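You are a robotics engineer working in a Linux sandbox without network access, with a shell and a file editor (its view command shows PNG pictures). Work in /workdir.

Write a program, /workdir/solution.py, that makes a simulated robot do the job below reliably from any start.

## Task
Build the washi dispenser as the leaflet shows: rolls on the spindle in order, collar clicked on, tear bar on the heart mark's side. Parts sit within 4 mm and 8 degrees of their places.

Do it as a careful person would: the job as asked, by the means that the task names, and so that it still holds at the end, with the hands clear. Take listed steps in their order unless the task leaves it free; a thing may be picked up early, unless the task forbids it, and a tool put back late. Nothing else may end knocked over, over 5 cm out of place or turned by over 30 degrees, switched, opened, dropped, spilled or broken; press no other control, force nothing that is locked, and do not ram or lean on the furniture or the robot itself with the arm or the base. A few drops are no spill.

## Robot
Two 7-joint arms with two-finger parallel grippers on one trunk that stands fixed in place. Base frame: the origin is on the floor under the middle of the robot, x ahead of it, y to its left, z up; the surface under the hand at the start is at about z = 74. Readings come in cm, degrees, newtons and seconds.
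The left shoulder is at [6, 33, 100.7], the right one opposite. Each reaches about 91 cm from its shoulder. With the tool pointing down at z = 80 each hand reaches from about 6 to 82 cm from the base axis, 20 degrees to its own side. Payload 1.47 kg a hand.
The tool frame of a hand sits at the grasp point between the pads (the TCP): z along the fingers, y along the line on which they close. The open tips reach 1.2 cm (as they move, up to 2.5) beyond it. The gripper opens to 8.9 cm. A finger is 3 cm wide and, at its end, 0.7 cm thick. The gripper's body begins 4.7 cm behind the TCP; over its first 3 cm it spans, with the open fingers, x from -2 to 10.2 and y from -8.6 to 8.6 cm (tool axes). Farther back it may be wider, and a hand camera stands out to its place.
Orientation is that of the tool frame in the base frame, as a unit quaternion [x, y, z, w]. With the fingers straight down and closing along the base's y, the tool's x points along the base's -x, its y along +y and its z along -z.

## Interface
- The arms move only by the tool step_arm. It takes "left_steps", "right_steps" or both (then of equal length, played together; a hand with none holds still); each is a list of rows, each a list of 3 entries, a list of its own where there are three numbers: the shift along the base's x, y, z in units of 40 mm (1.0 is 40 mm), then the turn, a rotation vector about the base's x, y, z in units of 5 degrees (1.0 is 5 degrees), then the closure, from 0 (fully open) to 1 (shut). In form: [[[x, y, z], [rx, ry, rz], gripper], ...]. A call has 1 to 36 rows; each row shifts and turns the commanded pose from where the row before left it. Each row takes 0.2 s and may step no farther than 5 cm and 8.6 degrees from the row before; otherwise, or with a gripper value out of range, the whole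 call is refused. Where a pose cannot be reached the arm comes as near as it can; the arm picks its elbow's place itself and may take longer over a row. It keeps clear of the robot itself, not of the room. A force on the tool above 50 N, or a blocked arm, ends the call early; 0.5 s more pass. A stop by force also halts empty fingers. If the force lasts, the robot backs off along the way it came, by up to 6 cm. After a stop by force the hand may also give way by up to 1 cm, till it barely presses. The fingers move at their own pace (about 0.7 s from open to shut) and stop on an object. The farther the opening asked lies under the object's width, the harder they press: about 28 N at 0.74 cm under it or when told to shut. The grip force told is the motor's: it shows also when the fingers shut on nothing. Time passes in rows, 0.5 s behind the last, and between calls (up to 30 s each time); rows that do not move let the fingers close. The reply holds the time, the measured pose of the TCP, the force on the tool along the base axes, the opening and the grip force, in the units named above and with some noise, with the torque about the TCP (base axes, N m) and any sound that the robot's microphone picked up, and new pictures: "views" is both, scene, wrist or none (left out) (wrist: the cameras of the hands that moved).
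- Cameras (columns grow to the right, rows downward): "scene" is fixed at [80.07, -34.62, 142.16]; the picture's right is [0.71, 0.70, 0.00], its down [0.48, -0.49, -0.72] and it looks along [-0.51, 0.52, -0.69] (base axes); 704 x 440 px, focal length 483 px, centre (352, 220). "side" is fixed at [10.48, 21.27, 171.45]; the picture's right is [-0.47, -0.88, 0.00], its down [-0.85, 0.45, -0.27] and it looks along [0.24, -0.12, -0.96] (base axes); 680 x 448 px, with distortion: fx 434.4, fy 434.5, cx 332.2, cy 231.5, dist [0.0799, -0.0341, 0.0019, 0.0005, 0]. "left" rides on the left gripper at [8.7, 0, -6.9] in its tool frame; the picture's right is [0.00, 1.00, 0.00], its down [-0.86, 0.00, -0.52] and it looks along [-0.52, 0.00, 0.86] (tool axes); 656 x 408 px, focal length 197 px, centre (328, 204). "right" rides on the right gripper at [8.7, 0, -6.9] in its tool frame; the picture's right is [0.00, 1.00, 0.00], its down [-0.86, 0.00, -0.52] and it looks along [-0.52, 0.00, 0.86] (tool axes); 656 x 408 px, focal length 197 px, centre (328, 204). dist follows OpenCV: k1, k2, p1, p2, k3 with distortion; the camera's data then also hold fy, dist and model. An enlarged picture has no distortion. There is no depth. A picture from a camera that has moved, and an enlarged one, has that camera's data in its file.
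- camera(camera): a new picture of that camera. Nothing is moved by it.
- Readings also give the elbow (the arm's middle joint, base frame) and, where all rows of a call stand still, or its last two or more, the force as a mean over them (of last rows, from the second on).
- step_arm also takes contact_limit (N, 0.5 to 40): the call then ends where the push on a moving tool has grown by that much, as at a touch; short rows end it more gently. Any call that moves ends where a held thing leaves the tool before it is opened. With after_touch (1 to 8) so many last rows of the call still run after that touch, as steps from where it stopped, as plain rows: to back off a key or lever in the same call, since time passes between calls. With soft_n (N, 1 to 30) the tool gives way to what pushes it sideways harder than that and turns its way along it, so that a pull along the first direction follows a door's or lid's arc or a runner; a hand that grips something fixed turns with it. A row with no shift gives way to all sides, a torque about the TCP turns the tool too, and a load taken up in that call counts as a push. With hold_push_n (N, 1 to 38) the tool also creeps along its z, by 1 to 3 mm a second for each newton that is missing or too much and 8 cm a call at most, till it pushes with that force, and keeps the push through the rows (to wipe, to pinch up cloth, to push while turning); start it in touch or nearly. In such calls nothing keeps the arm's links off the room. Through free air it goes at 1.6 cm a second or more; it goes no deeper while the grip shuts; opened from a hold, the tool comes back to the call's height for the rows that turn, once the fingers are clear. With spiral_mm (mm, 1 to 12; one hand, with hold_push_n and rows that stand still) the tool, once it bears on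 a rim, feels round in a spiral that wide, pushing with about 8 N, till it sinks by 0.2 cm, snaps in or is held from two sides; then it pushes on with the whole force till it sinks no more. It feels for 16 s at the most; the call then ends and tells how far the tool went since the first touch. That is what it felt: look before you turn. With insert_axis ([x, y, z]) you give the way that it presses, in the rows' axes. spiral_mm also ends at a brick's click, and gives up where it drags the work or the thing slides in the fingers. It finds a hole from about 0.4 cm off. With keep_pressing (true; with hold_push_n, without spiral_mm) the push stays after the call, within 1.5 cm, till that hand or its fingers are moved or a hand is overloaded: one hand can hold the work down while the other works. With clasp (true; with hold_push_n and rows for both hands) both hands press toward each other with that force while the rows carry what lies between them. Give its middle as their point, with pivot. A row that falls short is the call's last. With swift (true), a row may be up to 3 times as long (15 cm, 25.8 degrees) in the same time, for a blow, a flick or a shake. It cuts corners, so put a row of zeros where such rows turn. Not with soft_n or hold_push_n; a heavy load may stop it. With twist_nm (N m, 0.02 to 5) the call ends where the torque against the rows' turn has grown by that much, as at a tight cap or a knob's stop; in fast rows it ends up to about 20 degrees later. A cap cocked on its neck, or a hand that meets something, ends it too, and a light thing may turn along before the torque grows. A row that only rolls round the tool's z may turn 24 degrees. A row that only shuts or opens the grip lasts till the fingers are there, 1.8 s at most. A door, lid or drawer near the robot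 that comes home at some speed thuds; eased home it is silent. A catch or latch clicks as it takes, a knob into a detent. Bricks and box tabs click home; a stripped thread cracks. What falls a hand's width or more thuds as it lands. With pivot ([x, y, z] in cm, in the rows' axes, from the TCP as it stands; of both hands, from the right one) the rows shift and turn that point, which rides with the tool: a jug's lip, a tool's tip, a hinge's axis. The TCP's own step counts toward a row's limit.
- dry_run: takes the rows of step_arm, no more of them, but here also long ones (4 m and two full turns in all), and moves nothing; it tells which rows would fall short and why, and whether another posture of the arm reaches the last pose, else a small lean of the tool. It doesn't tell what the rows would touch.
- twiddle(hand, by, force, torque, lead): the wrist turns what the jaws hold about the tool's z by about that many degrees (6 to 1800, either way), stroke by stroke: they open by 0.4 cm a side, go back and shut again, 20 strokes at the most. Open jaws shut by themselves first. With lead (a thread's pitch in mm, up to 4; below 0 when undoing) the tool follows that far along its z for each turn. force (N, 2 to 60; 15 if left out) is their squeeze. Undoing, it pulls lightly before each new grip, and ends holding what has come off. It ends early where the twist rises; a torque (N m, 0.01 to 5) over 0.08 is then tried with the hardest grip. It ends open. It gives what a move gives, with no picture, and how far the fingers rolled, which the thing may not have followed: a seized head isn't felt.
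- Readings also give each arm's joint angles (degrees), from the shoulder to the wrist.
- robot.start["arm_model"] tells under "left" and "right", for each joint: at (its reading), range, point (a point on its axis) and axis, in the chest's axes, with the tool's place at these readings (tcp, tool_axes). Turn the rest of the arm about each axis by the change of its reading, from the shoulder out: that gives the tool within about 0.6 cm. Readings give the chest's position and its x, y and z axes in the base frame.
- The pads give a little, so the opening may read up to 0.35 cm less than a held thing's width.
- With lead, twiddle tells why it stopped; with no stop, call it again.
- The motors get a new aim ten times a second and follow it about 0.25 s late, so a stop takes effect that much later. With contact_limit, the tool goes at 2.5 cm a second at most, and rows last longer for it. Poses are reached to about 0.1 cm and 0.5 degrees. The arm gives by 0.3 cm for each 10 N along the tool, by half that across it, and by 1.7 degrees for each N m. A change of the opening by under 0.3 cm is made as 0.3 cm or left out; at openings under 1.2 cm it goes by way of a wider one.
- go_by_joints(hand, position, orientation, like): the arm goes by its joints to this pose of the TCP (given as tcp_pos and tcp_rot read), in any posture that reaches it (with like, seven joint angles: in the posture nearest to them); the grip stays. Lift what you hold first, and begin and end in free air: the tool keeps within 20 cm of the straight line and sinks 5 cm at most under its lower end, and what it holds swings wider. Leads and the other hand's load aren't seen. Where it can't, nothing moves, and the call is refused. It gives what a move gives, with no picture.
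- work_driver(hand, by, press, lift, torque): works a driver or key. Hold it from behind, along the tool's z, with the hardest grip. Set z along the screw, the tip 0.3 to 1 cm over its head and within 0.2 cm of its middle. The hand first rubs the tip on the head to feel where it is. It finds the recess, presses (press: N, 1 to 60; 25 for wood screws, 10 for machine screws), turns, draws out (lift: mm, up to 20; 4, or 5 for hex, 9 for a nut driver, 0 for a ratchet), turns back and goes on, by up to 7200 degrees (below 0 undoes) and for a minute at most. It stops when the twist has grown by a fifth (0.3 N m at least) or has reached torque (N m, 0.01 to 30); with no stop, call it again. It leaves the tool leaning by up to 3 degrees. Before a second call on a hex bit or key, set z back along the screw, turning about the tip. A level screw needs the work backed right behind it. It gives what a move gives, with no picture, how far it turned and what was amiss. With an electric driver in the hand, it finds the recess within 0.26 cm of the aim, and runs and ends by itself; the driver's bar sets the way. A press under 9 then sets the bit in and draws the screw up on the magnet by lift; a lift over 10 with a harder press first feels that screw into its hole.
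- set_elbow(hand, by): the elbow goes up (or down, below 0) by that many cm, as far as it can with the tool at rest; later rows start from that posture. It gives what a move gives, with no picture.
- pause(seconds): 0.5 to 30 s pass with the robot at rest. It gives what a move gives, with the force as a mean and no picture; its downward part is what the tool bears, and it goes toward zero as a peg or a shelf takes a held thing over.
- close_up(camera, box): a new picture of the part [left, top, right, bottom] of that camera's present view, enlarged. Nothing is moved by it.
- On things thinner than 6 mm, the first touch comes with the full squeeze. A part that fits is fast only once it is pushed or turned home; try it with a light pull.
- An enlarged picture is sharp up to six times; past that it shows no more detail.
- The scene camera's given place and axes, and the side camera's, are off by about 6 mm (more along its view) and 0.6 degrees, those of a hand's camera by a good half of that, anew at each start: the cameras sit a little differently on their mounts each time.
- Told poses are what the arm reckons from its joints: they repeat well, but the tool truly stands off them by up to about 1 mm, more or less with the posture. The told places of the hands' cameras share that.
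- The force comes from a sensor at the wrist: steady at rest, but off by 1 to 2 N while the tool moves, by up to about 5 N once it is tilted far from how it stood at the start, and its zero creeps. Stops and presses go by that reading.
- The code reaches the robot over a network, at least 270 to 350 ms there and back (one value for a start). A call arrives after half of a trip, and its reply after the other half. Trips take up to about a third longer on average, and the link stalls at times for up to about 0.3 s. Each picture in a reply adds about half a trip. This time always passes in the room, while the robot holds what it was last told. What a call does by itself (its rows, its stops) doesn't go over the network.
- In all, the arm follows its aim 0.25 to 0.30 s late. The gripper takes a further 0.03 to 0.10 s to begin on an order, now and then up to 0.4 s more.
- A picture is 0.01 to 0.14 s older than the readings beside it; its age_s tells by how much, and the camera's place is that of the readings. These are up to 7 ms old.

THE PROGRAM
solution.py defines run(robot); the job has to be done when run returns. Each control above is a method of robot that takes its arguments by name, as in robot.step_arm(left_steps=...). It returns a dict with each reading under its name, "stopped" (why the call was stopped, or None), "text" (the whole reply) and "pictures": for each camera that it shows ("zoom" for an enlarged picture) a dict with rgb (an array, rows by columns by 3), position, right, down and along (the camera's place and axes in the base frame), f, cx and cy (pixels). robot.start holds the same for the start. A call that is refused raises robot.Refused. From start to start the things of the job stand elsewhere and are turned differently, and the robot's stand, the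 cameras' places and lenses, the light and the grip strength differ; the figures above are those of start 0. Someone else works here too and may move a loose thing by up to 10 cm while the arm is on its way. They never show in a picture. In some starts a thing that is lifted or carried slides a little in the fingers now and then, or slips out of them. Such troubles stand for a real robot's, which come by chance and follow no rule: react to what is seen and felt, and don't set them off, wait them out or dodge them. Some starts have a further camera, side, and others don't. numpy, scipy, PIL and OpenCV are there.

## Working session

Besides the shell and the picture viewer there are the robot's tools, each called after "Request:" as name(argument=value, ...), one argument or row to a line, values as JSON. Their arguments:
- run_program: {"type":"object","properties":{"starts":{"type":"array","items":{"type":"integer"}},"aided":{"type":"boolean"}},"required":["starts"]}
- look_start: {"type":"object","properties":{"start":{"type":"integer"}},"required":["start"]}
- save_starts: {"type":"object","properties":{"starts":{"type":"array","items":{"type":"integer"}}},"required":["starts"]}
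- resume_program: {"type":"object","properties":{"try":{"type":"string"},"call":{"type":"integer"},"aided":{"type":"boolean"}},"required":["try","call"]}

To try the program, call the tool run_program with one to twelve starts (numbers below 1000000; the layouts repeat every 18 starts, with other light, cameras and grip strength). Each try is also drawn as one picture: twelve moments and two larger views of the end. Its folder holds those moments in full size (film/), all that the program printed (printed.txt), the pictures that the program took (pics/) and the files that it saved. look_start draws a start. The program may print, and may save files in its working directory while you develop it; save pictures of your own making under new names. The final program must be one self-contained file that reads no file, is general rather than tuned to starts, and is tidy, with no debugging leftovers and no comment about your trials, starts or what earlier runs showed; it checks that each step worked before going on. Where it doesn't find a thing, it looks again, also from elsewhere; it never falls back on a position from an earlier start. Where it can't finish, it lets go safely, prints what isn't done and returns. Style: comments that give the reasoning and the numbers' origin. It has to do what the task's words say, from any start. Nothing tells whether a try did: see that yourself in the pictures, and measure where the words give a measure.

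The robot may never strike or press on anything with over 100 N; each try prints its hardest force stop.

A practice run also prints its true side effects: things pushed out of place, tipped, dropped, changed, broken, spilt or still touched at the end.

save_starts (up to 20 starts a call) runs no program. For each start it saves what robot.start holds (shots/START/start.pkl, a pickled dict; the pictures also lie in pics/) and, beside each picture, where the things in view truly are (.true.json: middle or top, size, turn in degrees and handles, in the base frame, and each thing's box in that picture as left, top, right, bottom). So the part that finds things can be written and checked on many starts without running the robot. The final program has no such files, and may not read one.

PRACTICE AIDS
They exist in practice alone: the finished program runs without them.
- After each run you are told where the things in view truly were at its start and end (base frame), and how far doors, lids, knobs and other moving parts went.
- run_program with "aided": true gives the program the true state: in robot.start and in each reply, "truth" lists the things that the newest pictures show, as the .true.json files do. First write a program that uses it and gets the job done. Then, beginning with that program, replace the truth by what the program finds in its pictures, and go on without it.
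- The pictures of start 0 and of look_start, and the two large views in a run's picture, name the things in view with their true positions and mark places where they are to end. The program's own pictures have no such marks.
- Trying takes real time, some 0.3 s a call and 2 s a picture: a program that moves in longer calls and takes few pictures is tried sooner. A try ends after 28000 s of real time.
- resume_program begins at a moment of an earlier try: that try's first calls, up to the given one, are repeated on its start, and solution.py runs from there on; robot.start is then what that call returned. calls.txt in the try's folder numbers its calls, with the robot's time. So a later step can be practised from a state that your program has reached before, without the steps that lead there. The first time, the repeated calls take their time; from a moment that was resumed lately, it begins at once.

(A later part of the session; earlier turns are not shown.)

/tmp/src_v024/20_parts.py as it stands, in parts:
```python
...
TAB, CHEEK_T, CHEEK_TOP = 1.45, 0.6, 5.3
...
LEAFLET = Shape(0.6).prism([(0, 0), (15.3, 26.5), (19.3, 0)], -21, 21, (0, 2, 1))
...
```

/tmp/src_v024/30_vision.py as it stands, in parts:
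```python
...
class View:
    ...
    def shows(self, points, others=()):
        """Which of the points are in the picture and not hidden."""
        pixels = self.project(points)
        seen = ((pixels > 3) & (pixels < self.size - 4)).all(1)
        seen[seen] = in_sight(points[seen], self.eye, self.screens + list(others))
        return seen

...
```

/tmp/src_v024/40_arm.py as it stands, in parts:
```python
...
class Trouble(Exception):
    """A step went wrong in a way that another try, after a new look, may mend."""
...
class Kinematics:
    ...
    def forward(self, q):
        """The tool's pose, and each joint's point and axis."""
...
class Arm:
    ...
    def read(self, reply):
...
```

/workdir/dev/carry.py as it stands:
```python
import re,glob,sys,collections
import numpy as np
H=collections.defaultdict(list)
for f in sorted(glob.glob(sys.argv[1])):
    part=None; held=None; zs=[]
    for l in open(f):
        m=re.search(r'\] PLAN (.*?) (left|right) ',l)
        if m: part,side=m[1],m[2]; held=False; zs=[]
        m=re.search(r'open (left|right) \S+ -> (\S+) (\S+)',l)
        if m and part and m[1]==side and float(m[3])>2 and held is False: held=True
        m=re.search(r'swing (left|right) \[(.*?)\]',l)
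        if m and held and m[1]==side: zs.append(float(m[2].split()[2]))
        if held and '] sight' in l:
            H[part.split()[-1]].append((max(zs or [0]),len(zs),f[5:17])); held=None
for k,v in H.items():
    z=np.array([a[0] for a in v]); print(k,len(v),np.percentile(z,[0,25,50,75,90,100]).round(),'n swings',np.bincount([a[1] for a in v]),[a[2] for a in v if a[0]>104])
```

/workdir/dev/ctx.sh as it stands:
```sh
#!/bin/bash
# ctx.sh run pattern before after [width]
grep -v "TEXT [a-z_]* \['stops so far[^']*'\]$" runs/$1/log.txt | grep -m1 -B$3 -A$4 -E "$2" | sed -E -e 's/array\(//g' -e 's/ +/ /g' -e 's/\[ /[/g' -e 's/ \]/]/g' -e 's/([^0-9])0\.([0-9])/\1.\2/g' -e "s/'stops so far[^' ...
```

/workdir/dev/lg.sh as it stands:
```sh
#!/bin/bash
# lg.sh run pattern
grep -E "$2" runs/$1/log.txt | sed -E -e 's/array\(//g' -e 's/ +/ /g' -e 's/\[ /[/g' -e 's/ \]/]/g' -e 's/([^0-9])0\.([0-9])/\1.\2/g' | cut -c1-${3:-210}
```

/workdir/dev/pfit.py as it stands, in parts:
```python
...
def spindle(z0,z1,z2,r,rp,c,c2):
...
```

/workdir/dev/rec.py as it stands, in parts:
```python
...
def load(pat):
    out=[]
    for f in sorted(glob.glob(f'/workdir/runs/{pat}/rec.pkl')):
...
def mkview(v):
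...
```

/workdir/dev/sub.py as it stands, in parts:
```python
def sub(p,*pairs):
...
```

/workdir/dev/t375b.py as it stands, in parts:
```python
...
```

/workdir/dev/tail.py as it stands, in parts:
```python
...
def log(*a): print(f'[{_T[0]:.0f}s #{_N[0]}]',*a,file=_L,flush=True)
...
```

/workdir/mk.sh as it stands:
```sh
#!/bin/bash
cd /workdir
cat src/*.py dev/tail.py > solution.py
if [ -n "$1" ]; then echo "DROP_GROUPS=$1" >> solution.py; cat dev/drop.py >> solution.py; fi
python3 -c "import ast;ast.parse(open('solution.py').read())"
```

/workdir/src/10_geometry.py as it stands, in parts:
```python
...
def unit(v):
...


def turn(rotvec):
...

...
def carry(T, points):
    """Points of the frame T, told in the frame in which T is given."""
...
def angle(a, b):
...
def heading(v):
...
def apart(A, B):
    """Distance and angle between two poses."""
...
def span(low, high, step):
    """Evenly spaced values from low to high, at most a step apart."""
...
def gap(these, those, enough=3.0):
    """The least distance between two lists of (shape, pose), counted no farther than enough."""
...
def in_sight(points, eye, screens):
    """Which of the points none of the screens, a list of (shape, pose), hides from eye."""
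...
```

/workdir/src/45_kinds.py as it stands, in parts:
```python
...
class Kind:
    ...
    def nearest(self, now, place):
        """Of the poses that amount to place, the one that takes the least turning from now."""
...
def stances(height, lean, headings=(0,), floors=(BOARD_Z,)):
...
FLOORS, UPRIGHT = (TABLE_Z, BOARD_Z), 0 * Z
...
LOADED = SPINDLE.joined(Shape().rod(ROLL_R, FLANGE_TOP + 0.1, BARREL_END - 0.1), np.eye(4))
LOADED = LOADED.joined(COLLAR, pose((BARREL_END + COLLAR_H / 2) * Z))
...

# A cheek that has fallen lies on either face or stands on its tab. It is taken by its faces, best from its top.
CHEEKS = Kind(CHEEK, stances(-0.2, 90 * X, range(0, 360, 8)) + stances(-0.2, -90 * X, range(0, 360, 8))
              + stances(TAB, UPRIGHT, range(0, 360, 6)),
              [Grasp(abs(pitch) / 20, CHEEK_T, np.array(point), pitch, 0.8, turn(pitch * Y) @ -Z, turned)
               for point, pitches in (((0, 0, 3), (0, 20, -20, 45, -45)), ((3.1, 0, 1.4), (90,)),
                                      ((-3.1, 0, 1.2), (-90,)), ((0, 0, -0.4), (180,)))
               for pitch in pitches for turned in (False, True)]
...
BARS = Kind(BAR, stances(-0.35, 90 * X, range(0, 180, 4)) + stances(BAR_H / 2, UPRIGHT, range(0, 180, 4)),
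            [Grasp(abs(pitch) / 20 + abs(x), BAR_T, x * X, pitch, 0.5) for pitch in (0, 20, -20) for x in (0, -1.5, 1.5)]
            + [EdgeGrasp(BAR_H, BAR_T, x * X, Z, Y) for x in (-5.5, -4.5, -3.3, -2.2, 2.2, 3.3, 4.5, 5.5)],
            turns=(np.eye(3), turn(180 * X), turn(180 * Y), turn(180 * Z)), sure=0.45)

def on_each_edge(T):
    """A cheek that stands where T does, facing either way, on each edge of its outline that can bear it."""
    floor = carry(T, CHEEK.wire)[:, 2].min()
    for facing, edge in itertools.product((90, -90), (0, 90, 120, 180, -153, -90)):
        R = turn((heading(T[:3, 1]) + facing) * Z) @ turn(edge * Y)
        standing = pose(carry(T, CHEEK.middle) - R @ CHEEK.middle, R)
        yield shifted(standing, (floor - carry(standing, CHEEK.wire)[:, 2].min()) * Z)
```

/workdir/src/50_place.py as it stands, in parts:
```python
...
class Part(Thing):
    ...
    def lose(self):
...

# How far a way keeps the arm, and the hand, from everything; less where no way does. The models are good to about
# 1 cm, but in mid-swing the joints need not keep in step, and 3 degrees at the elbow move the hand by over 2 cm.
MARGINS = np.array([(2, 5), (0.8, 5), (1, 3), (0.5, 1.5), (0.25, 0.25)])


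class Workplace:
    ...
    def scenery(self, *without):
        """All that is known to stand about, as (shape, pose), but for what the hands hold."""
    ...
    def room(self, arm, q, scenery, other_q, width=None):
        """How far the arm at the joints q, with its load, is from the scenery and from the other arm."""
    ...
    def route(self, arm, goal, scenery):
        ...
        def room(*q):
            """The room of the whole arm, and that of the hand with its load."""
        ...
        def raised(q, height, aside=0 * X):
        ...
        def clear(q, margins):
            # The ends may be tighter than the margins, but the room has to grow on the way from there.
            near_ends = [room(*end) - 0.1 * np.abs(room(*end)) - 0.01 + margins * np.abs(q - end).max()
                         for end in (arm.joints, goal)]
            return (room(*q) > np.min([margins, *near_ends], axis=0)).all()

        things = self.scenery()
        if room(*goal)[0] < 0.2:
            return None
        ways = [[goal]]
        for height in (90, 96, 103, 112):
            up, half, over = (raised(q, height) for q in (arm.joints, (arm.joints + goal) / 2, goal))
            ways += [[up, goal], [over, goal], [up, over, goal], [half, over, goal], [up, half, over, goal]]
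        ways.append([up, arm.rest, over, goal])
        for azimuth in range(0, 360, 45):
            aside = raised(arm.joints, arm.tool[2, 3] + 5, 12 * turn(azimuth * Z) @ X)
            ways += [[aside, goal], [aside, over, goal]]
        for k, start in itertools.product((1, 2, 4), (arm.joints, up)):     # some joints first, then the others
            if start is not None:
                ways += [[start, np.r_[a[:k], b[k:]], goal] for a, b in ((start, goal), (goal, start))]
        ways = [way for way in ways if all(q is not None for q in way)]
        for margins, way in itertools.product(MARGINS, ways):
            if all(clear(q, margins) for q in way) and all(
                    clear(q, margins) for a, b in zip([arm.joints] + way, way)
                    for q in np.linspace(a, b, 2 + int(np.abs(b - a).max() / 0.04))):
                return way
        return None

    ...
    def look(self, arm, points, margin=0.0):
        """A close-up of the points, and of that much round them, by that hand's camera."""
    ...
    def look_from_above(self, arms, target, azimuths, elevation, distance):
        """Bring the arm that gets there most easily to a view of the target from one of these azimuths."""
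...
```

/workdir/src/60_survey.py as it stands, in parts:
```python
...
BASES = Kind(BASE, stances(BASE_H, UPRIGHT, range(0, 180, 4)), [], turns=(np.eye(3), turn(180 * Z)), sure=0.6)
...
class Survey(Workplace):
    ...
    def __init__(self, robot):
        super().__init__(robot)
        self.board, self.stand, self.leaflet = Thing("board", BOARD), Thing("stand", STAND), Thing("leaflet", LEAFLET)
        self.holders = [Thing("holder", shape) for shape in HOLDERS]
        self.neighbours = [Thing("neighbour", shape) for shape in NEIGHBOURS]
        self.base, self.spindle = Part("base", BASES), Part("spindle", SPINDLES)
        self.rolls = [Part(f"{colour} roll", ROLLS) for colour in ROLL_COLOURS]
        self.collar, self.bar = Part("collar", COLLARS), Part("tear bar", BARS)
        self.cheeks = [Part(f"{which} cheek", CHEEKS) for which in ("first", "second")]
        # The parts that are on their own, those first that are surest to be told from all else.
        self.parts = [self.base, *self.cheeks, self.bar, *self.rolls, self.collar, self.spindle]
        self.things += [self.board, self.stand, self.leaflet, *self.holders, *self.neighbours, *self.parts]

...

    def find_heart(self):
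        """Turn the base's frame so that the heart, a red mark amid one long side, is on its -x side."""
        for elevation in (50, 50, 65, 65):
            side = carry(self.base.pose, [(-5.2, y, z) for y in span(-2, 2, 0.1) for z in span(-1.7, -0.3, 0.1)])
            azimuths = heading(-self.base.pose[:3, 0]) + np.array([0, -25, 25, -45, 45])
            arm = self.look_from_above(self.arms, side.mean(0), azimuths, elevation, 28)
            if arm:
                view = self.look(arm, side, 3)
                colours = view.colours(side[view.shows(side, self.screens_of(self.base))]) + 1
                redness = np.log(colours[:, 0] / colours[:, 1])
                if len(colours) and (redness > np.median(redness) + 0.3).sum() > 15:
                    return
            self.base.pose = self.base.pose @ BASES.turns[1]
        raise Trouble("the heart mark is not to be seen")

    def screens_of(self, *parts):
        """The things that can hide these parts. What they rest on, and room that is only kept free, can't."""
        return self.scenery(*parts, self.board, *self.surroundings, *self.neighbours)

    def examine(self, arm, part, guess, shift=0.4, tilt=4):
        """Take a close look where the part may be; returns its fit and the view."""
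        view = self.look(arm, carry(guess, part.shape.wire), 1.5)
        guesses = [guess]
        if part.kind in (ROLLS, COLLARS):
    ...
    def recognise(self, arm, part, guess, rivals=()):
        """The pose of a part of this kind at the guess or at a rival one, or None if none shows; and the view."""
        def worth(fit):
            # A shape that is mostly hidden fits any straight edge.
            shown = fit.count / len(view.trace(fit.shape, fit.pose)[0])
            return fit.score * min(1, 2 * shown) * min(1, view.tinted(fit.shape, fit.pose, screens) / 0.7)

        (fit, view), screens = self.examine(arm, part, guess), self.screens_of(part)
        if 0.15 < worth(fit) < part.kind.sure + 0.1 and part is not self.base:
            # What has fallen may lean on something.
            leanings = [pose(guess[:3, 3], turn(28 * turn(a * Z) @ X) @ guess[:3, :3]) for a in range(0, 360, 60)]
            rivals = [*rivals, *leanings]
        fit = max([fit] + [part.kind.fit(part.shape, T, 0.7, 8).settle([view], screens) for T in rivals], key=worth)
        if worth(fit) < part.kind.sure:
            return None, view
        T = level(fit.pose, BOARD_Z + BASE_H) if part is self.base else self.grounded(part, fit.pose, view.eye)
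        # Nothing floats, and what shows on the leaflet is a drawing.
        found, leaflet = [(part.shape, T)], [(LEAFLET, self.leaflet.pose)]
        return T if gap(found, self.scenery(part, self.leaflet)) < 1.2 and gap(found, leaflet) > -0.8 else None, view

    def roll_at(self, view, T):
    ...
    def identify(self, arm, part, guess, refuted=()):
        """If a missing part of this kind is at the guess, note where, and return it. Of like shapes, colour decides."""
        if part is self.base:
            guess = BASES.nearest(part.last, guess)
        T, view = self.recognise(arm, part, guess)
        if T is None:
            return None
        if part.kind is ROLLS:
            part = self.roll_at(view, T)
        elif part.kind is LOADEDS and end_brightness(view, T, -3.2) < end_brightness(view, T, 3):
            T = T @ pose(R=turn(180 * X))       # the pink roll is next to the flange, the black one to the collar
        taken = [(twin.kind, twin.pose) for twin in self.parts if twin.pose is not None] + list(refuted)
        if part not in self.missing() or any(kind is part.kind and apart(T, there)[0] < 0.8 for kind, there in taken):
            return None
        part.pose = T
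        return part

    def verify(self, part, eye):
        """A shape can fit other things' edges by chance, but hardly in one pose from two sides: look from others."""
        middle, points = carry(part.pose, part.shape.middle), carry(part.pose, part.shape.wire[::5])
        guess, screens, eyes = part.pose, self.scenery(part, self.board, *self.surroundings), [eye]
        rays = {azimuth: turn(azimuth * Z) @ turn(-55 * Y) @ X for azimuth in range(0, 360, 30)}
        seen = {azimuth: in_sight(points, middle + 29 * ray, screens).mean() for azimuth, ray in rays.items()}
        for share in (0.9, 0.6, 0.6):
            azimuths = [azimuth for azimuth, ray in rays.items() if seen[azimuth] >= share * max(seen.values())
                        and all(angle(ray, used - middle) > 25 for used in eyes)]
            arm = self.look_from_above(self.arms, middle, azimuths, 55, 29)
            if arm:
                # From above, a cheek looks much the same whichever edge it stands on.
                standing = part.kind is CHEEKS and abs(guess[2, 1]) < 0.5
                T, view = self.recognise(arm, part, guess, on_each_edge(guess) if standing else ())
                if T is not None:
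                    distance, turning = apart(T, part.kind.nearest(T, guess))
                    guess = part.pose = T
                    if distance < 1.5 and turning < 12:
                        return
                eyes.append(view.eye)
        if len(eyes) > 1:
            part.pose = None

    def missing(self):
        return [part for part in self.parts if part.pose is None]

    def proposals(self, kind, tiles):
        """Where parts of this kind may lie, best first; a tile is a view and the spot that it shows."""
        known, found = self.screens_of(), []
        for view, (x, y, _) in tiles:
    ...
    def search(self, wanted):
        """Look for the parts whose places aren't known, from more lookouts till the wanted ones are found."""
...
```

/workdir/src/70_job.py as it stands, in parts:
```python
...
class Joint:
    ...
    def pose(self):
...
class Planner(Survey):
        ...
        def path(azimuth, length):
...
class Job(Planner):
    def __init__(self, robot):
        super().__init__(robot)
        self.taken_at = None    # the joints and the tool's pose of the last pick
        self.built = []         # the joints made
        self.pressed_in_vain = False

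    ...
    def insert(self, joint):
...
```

View /workdir/v/a.png

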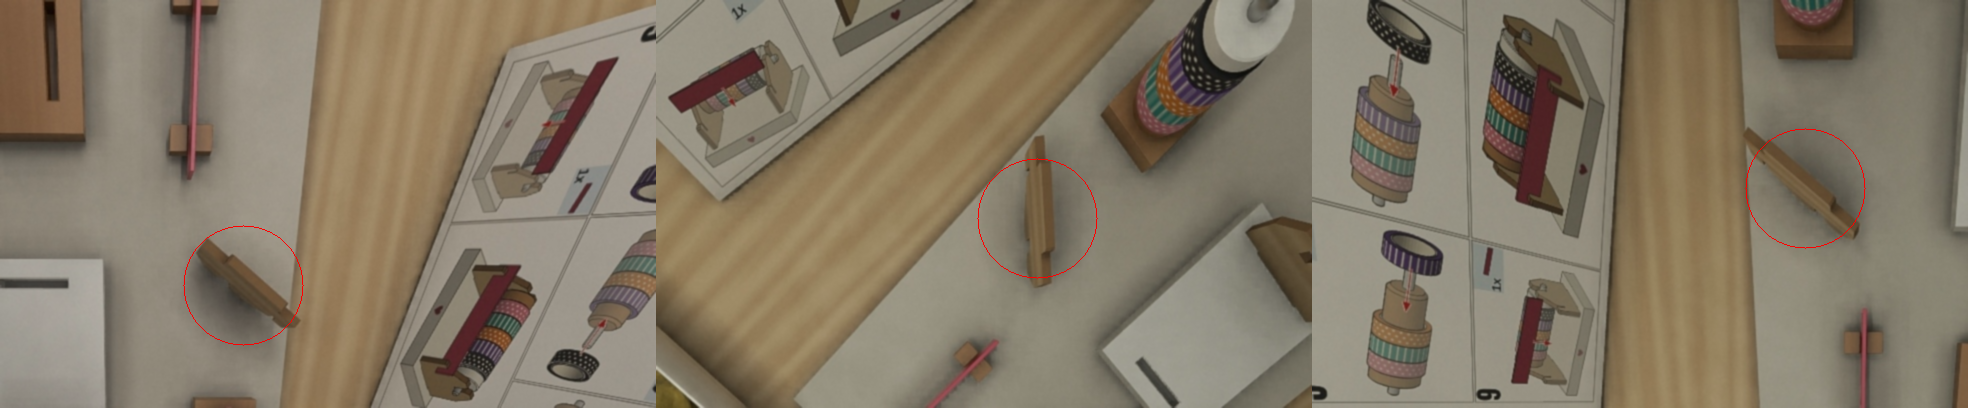

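```bash
cd /workdir && python3 - <<'EOF'
import sys
sys.path.insert(0,'dev')
from sub import sub
s=open('src/45_kinds.py').read()
a=s.index('\n\ndef on_each_edge'); f=s[a:]; s=s[:a]
s=s.replace('''
# A cheek that has fallen lies on either face or stands on its tab.''', f+'''

# A cheek that has fallen lies on either face or stands on an edge.''')
s=s.replace('''              + stances(TAB, UPRIGHT, range(0, 360, 6)),
''','''              + [T for upright in stances(TAB, UPRIGHT, range(0, 180, 7)) for T in on_each_edge(upright)],
''')
open('src/45_kinds.py','w').write(s)
s=open('src/60_survey.py').read()
a=s.index('    def verify'); b=s.index('    def missing')
s=s[:a]+'''    def verify(self, part, eye):
        """A shape can fit other things' edges by chance, but hardly in one pose from two sides: look from others."""
        def broadside(T, ray):
            """Seen edge on, a plate is just two lines."""
            return abs(T[:3, 1] @ ray) if part.kind in (CHEEKS, BARS) else 1.0

        middle, points = carry(part.pose, part.shape.middle), carry(part.pose, part.shape.wire[::5])
        guess, screens, eyes = part.pose, self.scenery(part, self.board, *self.surroundings), [eye]
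        rays = {azimuth: turn(azimuth * Z) @ turn(-55 * Y) @ X for azimuth in range(0, 360, 30)}
        seen = {azimuth: in_sight(points, middle + 29 * ray, screens).mean() * min(1, 2.5 * broadside(guess, ray))
                for azimuth, ray in rays.items()}
        for share in (0.9, 0.6, 0.6):
            azimuths = [azimuth for azimuth, ray in rays.items() if seen[azimuth] >= share * max(seen.values())
                        and all(angle(ray, used - middle) > 25 for used in eyes)]
            arm = self.look_from_above(self.arms, middle, azimuths, 55, 29)
            if arm:
                # From above, a cheek looks much the same whichever edge it stands on.
                standing = part.kind is CHEEKS and broadside(guess, Z) < 0.5
                T, view = self.recognise(arm, part, guess, on_each_edge(guess) if standing else ())
                if T is not None and broadside(T, unit(view.eye - middle)) > 0.2:
                    distance, turning = apart(T, part.kind.nearest(T, guess))
                    guess = part.pose = T
                    if distance < 1.5 and turning < 12:
                        return
                eyes.append(view.eye)
        if len(eyes) > 1:
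            part.pose = None

'''+s[b:]
open('src/60_survey.py','w').write(s)
EOF
sed -n '/^LOADEDS/,/^BARS/p' src/45_kinds.py
cat > dev/t370.py <<'EOF'
exec(open('/workdir/dev/rec.py').read())
st=pickle.load(open(sorted(glob.glob('shots/*/start.pkl'))[0],'rb'))
class Rb: start=st
for run,n0,k in (('026_start370',300,5),('024_start374',300,3),('025_start370',296,1),('026_start382',297,1),('026_start383',280,1),('026_start380',280,1)):
  for r in [r for r in load(run) if r['what']=='tiles' and r['n']>n0 and 'cheek' in r['name']][:k]:
    job=Job(Rb)
    for t,(n,T) in zip(job.things,r['things']): t.pose=T
    job.spindle.shape=LOADED
    t=time.time(); P=job.proposals(CHEEKS,[(mkview(v),s) for v,s in r['tiles']]); print(run,r['n'],[(round(float(a),2),T[:3,3].round().astype(int).tolist()) for a,T in P[:5]],round(time.time()-t,1))
EOF
python3 dev/t370.py
```

```text
LOADEDS = Kind(LOADED, stances(ROLL_R - 0.4, 90 * Y, range(0, 360, 5)),
               rod_grasps(0, ROLL_R, (0, -1.2, 1.2), (35, 45, 55, 65, 85), 1.4), True, sure=0.42)


def on_each_edge(T):
    """A cheek that stands where T does, facing either way, on each edge of its outline that can bear it."""
    floor = carry(T, CHEEK.wire)[:, 2].min()
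    for facing, edge in itertools.product((90, -90), (0, 90, 120, 180, -153, -90)):
        R = turn((heading(T[:3, 1]) + facing) * Z) @ turn(edge * Y)
        standing = pose(carry(T, CHEEK.middle) - R @ CHEEK.middle, R)
        yield shifted(standing, (floor - carry(standing, CHEEK.wire)[:, 2].min()) * Z)


# A cheek that has fallen lies on either face or stands on an edge. It is taken by its faces, best from its top.
CHEEKS = Kind(CHEEK, stances(-0.2, 90 * X, range(0, 360, 8)) + stances(-0.2, -90 * X, range(0, 360, 8))
              + [T for upright in stances(TAB, UPRIGHT, range(0, 180, 7)) for T in on_each_edge(upright)],
              [Grasp(abs(pitch) / 20, CHEEK_T, np.array(point), pitch, 0.8, turn(pitch * Y) @ -Z, turned)
               for point, pitches in (((0, 0, 3), (0, 20, -20, 45, -45)), ((3.1, 0, 1.4), (90,)),
                                      ((-3.1, 0, 1.2), (-90,)), ((0, 0, -0.4), (180,)))
               for pitch in pitches for turned in (False, True)]
              + [EdgeGrasp(5.0, CHEEK_T, -1.7 * Z, across, face) for across in (X, -X) for face in (Y, -Y)], sure=0.45)

BARS = Kind(BAR, stances(-0.35, 90 * X, range(0, 180, 4)) + stances(BAR_H / 2, UPRIGHT, range(0, 180, 4)),
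026_start370 313 [(0.24, [35, -8, 79]), (0.2, [50, 2, 80]), (0.18, [56, -13, 80]), (0.15, [37, 12, 82]), (0.14, [46, 15, 79])] 18.1
026_start370 324 [(0.24, [35, -8, 79]), (0.2, [50, 2, 80]), (0.18, [56, -13, 80]), (0.15, [37, 12, 82]), (0.14, [36, 13, 81])] 18.8
026_start370 337 [(0.2, [50, 2, 80]), (0.19, [35, -8, 78]), (0.19, [47, 39, 79]), (0.16, [47, 36, 79]), (0.16, [35, 17, 75])] 19.8
026_start370 352 [(0.15, [47, 38, 79]), (0.14, [47, 30, 80]), (0.14, [47, 40, 79]), (0.14, [47, 34, 80]), (0.12, [37, 14, 82])] 17.6
026_start370 367 [(0.24, [50, 2, 80]), (0.23, [35, -8, 78]), (0.14, [39, 17, 83]), (0.13, [36, 19, 82]), (0.13, [48, 27, 80])] 16.4
024_start374 325 [(0.28, [39, 21, 80]), (0.21, [62, 6, 79]), (0.2, [38, 30, 81]), (0.16, [56, 4, 75]), (0.15, [55, 5, 80])] 17.6
024_start374 340 [(0.25, [39, 21, 80]), (0.18, [38, 30, 81]), (0.16, [47, 40, 80]), (0.13, [46, 33, 79]), (0.12, [38, 23, 82])] 21.4
024_start374 355 [(0.25, [39, 21, 80]), (0.18, [38, 30, 81]), (0.17, [47, 40, 80]), (0.15, [46, 37, 79]), (0.14, [46, 33, 79])] 21.2
025_start370 310 [(0.31, [42, 0, 75]), (0.18, [62, -11, 79]), (0.17, [38, 15, 81]), (0.15, [56, -13, 80]), (0.12, [41, -34, 80])] 18.3
026_start382 309 [(0.27, [36, 10, 75]), (0.21, [35, -3, 79]), (0.2, [56, -6, 80]), (0.17, [38, 20, 81]), (0.14, [35, 20, 82])] 18.3
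026_start383 353 [(0.22, [35, -3, 79]), (0.19, [35, 7, 79]), (0.15, [38, 19, 81]), (0.14, [31, 22, 75]), (0.13, [25, 9, 79])] 17.6
026_start380 352 [(0.35, [42, 5, 75]), (0.21, [44, -8, 82]), (0.18, [28, -6, 79]), (0.18, [31, -5, 79]), (0.18, [48, 9, 80])] 19.3
```

```bash
cd /workdir && python3 - <<'EOF'
import sys
sys.path.insert(0,'dev')
from sub import sub
sub('src/60_survey.py','''        # Nothing floats, and what shows on the leaflet is a drawing.
        found, leaflet = [(part.shape, T)], [(LEAFLET, self.leaflet.pose)]
        return T if gap(found, self.scenery(part, self.leaflet)) < 1.2 and gap(found, leaflet) > -0.8 else None, view
''','''        return T if self.plausible(part, T) else None, view

    def plausible(self, part, T):
        """Nothing floats, what shows on the leaflet is a drawing, and what shows in a twin's place is that twin."""
        twins = [twin.pose for twin in self.parts if twin.kind is part.kind and twin is not part]
        twins += [joint.pose for joint in self.built if joint.part.kind is part.kind and joint.host.pose is not None]
        found = [(part.shape, T)]
        return (gap(found, self.scenery(part, self.leaflet)) < 1.2 and gap(found, [(LEAFLET, self.leaflet.pose)]) > -0.8
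                and all(twin is None or apart(T, twin)[0] > 0.8 for twin in twins))
''','''        taken = [(twin.kind, twin.pose) for twin in self.parts if twin.pose is not None] + list(refuted)
        if part not in self.missing() or any(kind is part.kind and apart(T, there)[0] < 0.8 for kind, there in taken):
''','''        if part not in self.missing() or any(kind is part.kind and apart(T, there)[0] < 0.8 for kind, there in refuted):
''','''        self.things += [self.board,''','''        self.built = []         # the joints made
        self.things += [self.board,''')
sub('src/70_job.py','''        self.built = []         # the joints made
''','')
EOF
dev/ctx.sh 026_start369 'TROUBLE the heart' 16 0 150 | grep -v ROUTE; dev/lg.sh 026_start369 'KNOCK|BOARD|RECOG base|sight orange' 170; dev/ctx.sh 026_start380 'PLAND' 3 16 150 | grep -v ROUTE; cat runs/026_*/log.txt | grep ROUTE | awk '{print $(NF-1)}' | sort -n | uniq -c | head -24 | tr '\n' ';'; python3 dev/carry.py 'runs/026*/log.txt'
```

```text
[572s #276] open right 8.9 -> 8.87 .0 F [.3, -.7, -.6]
[572s #276] STEP find_heart
[575s #277] swing right [31.98 -33.04 109.73] [0. -42. -0. 131. 0. 91. 0.] dq .3
[578s #278] swing left [33.79 1.78 94.64] [57. -4. 3. 126. -25. 66. -63.] dq 2.4
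[582s #280] swing left [54.45 12.12 94.65] [15. 21. -1. 93. 21. 79. 53.] dq 1.5
[585s #282] swing left [31.96 32.91 109.69] [0. -42. -0. 131. 0. 91. 0.] dq .2
[588s #283] swing right [37.4 8.58 95.83] [55. 11. 2. 104. -10. 66. -74.] dq 2.0
[591s #285] swing right [31.93 -33.03 109.65] [0. -42. -0. 131. 0. 91. 0.] dq .2
[594s #286] swing left [51.29 7.97 95.84] [26. 14. -0. 100. 7. 72. 48.] dq .3
[594s #287] TROUBLE the heart mark is not to be seen
[56s #25] BOARD [49.18 6.98 75.] [.5 .54]
[318s #153] KNOCKED
[348s #168] sight orange roll 2 .69 359 [.04 .1 -.04 .26 .51 -.01] | host .64 735 [.67 -.18 -.1 .03 -.69 0.] | obs [[-.09, .06, .01])] 
[356s #172] sight orange roll 2 .69 408 [.02 -.03 .03 -.03 .09 .02] | host .61 734 [.02 -.03 .03 -.08 .01 0.] | obs [[-.13, .03, -0.])] 
[599s #291] BOARD [50.06 6.91 75.] [.88 1.18]
[639s #315] BOARD [50.03 6.87 75.] [.05 0.]
      3 3.7;      1 4.1;      1 4.7;      1 5.0;      1 5.1;      2 5.2;      2 5.3;      2 5.4;      3 5.5;      2 5.6;      2 5.7;      3 5.8;      4 5.9;      4 6.0;      3 6.1;      6 6.2;      2 6.4;      5 6.5;      3 6.6;      1 6.7;      3 6.8;      2 6.9;      3 7.0;      2 7.1;spindle 11 [ 96.  96. 103. 103. 112. 125.] n swings [0 0 0 7 3 1] ['026_start369', '026_start382']
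roll 30 [ 93.  96.  96.  96. 112. 112.] n swings [ 0  0 23  7] ['026_start375', '026_start380', '026_start382', '026_start382']
collar 6 [ 96.  96.  96.  96. 104. 112.] n swings [0 0 5 1] ['026_start383']
cheek 9 [ 90.  96.  96. 110. 113. 115.] n swings [0 0 6 0 0 1 1 0 0 1] ['026_start369', '026_start380', '026_start382']
bar 5 [90. 90. 90. 90. 90. 90.] n swings [0 0 1 4] []
```

```bash
cd /workdir && python3 - <<'EOF'
s=open('src/60_survey.py').read()
a=s.index('    def find_heart'); b=s.index('    def screens_of')
s=s[:a]+'''    def find_heart(self):
        """Turn the base's frame so that the heart, a red mark amid one long side, is on its -x side."""
        base, field = self.base, np.array([(-5.2, y, z) for y in span(-2, 2, 0.1) for z in span(-1.7, -0.3, 0.1)])
        if base.pose is None:
            self.search([base])
        for elevation in (50, 50, 65, 65):
            azimuths = heading(-base.pose[:3, 0]) + np.array([0, -25, 25, -45, 45])
            arm = self.look_from_above(self.arms, carry(base.pose, field.mean(0)), azimuths, elevation, 28)
            if arm:
                T = self.recognise(arm, base, base.pose)[0]
                if T is None:
                    base.lose()
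                    raise Trouble("the base is no longer where it was")
                base.pose, side = T, carry(T, field)
                view = self.look(arm, side, 3)
                colours = view.colours(side[view.shows(side, self.screens_of(base))]) + 1
                redness = np.log(colours[:, 0] / colours[:, 1])
                if len(colours) and (redness > np.median(redness) + 0.3).sum() > 15:
                    return
            base.pose = base.pose @ BASES.turns[1]
        raise Trouble("the heart mark is not to be seen")

'''+s[b:]
open('src/60_survey.py','w').write(s)
EOF
dev/lg.sh 026_start380 'DROP |PLAN |TROUBLE|sight|BOARD|CONFIRM|VERIFY second' 170 | sed -n '/first cheek/,$p' | head -20; grep -h 'ROUTE' runs/026_start3{69,82,75}/log.txt | awk '$0 !~ / - / && $(NF-3)>105' | head
```

```text
[610s #299] PLAN first cheek left [22. 1. -0. 132. -0. 47. -68.] w .6 G [0. 0. 4.69] [0. 0. -1.] open 2.4 .2s
[640s #314] sight first cheek 2 .73 413 [-.02 -0. .01 .06 -.15 -.17] | host .89 426 [-.08 .12 -0. .01 -.13 .52] | obs [[.25, .21, .02])] 
[658s #324] CONFIRM first cheek 2 .73 552 [.07 -0. .03 -.07 -0. -.04] | host .86 410 [-.01 .02 .01 -.03 -.07 -.03] | obs [[.17, .26, .02])] ('ERR', [.09, -.02, .02]), np.
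[663s #326] PLAN second cheek left [26. -9. -0. 143. -0. 46. -64.] w .6 G [0. 0. 4.69] [0. 0. -1.] open 2.4 .2s
[686s #338] DROP second cheek [44.08 2.5 81.28]
[687s #339] TROUBLE the second cheek has left the fingers
[700s #347] BOARD [49.23 -3.08 75.] [.06 .03]
[720s #359] VERIFY second cheek [42.62 4.69 77.15] [.15 .91]
[720s #359] PLAN second cheek right [53. 31. -1. 92. -13. 73. -28.] w 5.0 G [0. -2.12 -1.7] [0. 1. 0.] open 6.8 5.4s
[793s #391] sight second cheek 2 .74 418 [.05 -.01 0. -.25 .29 -.27] | host .7 1010 [.59 -.18 .06 .06 .23 -3.17] | obs [[.12, .09, .05])] 
[797s #395] sight second cheek 2 .74 428 [.01 -.02 .02 .03 -.05 -.23] | host .71 1009 [.01 .01 .01 -0. 0. -.09] | obs [[.15, .09, .08])] 
[814s #405] CONFIRM second cheek 2 .72 572 [.02 -.02 .02 -.18 -.27 .07] | host .68 898 [-0. 0. -.02 .04 .07 .14] | obs [[.2 , .1 , .03])] ('ERR', [.04, -.03, .04]), np.fl
[819s #406] PLAN spindle right [46. 27. -2. 106. -53. 60. 123.] w 4.2 G [1.13 0. .28] [-.71 0. -.71] open 6.0 11.1s
[861s #422] sight spindle 2 .51 474 [-.21 -.01 .06 .24 .17 .22] | host .69 1333 [-.07 -.15 .01 -.21 -.06 -.44] | obs [[.04, -.03, .04])] 
[879s #432] CONFIRM spindle 2 .68 479 [-.07 .04 -.12 .45 .51 -0.] | host .65 1025 [-.04 .03 -.03 .02 .07 .13] | obs [[.18, -.02, .28])] ('ERR', [-.02, .09, -.03]), np.flo
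[885s #433] PLAN tear bar left [19. 19. 0. 113. 0. 48. -72.] w .3 G [0. 0. 1.98] [0. 0. -1.] open 2.1 .2s
[914s #449] sight tear bar 2 .79 412 [.03 .04 -.13 -.34 2.3 -.52] | host .58 1150 [-.02 -.01 .1 -.8 -.43 .26] | obs [[-.02, .5 , .38])] 
[932s #459] CONFIRM tear bar 2 .84 507 [-.03 -.02 -.1 .63 -.66 -.12] | host .6 1277 [.02 .09 -.09 .76 .4 -.03] | obs [[.09, .37, .04])] ('ERR', [-.02, -.08, -.04]), np.fl
[954s #468] CONFIRM first cheek 2 .62 367 [.03 -.1 -.11 .92 .1 -.25] | host .72 1514 [.06 -.06 -.07 .39 .03 -.46] | obs [[.11, -.53, -.2])] ('ERR', [.01, -.04, -.01]), np
[954s #468] CONFIRM second cheek 2 .76 409 [.1 -.07 .03 .15 -.03 -.49] | host .66 1501 [.04 -.06 -0. .2 -.02 -.51] | obs [[0. , -.06, .01])] ('ERR', [.01, -.01, .01]), np
[147s #68] ROUTE right spindle 3 top 112 mid 9 0.8s
[883s #422] ROUTE left first cheek 3 top 112 mid 4.7 0.7s
[138s #64] ROUTE left spindle 3 top 125 mid 9 4.3s
[313s #146] ROUTE right orange roll 3 top 112 mid 9 0.4s
[426s #203] ROUTE right black roll 3 top 112 mid 9 0.3s
[1014s #492] ROUTE left tear bar 2 top 110 mid 9 0.2s
[1681s #1042] ROUTE left tear bar 1 top 110 mid 9 0.1s
[430s #202] ROUTE right black roll 3 top 112 mid 9 0.5s
[489s #230] ROUTE right collar 3 top 112 mid 6.6 0.3s
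```

```bash
cd /workdir && dev/ctx.sh 026_start382 'ROUTE right orange roll' 2 4 150; dev/ctx.sh 026_start382 'ROUTE left spindle 3 top 125' 2 4 150;  dev/ctx.sh 026_start375 'ROUTE right black roll 3 top 112' 2 4 150
```

```text
[311s #145] line right [52.48 -9.31 80.36] err [.09 0. .15] [0. 0. 0.] F [-.1, .2, .1] w 4.08 
[313s #146] line right [52.48 -9.31 84.36] err [.08 .05 .11] [0. 0. 0.] F [.1, .3, -.3] w 4.08 
[313s #146] ROUTE right orange roll 3 top 112 mid 9 .4s
[315s #147] swing right [44.13 -17.8 89.46] [23. -6. -2. 136. 0. 50. -53.] dq .1
[318s #148] swing right [49.34 -3.44 112.07] [29. 11. 6. 78. -1. 91. -56.] dq 5.7
[319s #149] swing right [49.28 -3.46 93.13] [33. 12. 1. 107. -0. 61. -56.] dq .9
[319s #149] ROUTE left - 1 top 110 mid 9 .1s
[138s #64] line left [41.27 12. 84.79] err [-.01 .01 -.21] [.13 -0. .24] F [.0, .7, -1.7] w .8 
[138s #64] DROPS {'second cheek': .85, 'tear bar': .13}
[138s #64] ROUTE left spindle 3 top 125 mid 9 4.3s
[144s #65] swing left [41.18 11.99 111.98] [9. -15. 0. 115. 38. 87. -77.] dq 2.9
[148s #66] swing left [55.97 42.34 125.47] [11. -15. -1. 108. -61. 68. -55.] dq 1.4
[151s #67] swing left [47.72 -4.14 91.8] [61. 22. -1. 108. -62. 69. -54.] dq 1.4
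[151s #67] ROUTE right - 1 top 110 mid 9 .1s
[429s #201] line right [59.8 -12.32 80.4] err [.01 .02 .02] [0. 0. 0.] F [.1, -.6, .3] w 3.99 
[430s #202] line right [59.8 -12.32 84.4] err [-.01 0. 0.] [0. 0. 0.] F [.2, -.6, -.1] w 3.99 
[430s #202] ROUTE right black roll 3 top 112 mid 9 .5s
[433s #203] swing right [47.8 -12.27 89.42] [27. -5. -2. 142. 15. 24. 148.] dq .2
[436s #204] swing right [64.25 -8.64 112.03] [18. 24. -2. 64. 18. 82. 121.] dq 1.9
[438s #205] swing right [64.21 -8.6 93.18] [19. 25. -1. 93. 22. 53. 111.] dq 2.4
[438s #205] ROUTE left - 1 top 110 mid 9 .1s
```

```bash
cd /workdir && python3 - <<'EOF'
import sys
sys.path.insert(0,'dev')
from sub import sub
sub('src/50_place.py','''            # The ends may be tighter than the margins, but the room has to grow on the way from there.
            near_ends = [room(*end) - 0.1 * np.abs(room(*end)) - 0.01 + margins * np.abs(q - end).max()
                         for end in (arm.joints, goal)]
            return (room(*q) > np.min([margins, *near_ends], axis=0)).all()
''','''            # The ends may be tighter than the margins, but from 0.3 radians away the room has to grow.
            near_ends = [room(*end) - 0.1 * np.abs(room(*end)) - 0.01 + margins * max(np.abs(q - end).max() - 0.3, 0)
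                         for end in (arm.joints, goal)]
            return (room(*q) > np.min([margins, *near_ends], axis=0)).all()

        def cost(way):
            # A load is carried low, so that it doesn't stray far if it should slip.
            return len(way) / 10 + bool(arm.load) * max(arm.kin.forward(q)[0][2, 3] for q in way) / 8
''','''        ways = [[goal]]
        for height''','''        ways = [[goal]]
        asides = [raised(arm.joints, arm.tool[2, 3] + 5, 12 * turn(azimuth * Z) @ X) for azimuth in range(0, 360, 45)]
        for height''','''[half, over, goal], [up, half, over, goal]]
        ways.append([up, arm.rest, over, goal])
        for azimuth in range(0, 360, 45):
            aside = raised(arm.joints, arm.tool[2, 3] + 5, 12 * turn(azimuth * Z) @ X)
            ways += [[aside, goal], [aside, over, goal]]
''','''[half, over, goal], [up, half, over, goal]]
            ways += [[aside, over, goal] for aside in asides if height > 90]
        ways += [[aside, goal] for aside in asides] + [[up, arm.rest, over, goal]]
''','''        ways = [way for way in ways if all(q is not None for q in way)]
        for margins, way in itertools.product(MARGINS, ways):
''','''        ways = [(cost(way), way) for way in ways if all(q is not None for q in way)]
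        for (_, margins), (_, way) in sorted(itertools.product(MARGINS, ways), key=lambda pair: pair[0][0] + pair[1][0]):
''','''# How far a way keeps the arm, and the hand, from everything; less where no way does. The models are good to about
# 1 cm, but in mid-swing the joints need not keep in step, and 3 degrees at the elbow move the hand by over 2 cm.
MARGINS = np.array([(2, 5), (0.8, 5), (1, 3), (0.5, 1.5), (0.25, 0.25)])
''','''# How far a way keeps the arm, and the hand, from everything, with a cost for making do with less. The models are good
# to 1 cm, but in mid-swing the joints need not keep in step, and 3 degrees at the elbow move the hand by over 2 cm.
MARGINS = [(cost, np.array(margins)) for cost, margins in
           ((0, (2, 5)), (0.5, (0.8, 5)), (1.8, (1, 3)), (6, (0.5, 1.5)), (12, (0.25, 0.25)))]
''')
EOF
python3 dev/t375b.py && ./mk.sh && cp -r src /tmp/src_v027
```

```text
[26.13 53.19  3.15 57.54 18.36 79.9  59.69]
1.013347864151001
[71.81 -5.21 96.  ] [4.5, 4.8, 5.1, 6.0, 7.3, 7.7, 8.2, 8.3, 8.6, 9.0]
[62.62 -9.27 96.  ] [9.0, 8.4, 8.3, 8.0, 8.1, 8.6, 9.0, 9.0, 9.0, 9.0]
[62.62 -9.27 85.74] [9.0, 9.0, 9.0, 9.0, 7.8, 6.7, 5.6, 4.4, 3.2, 2.1]
```

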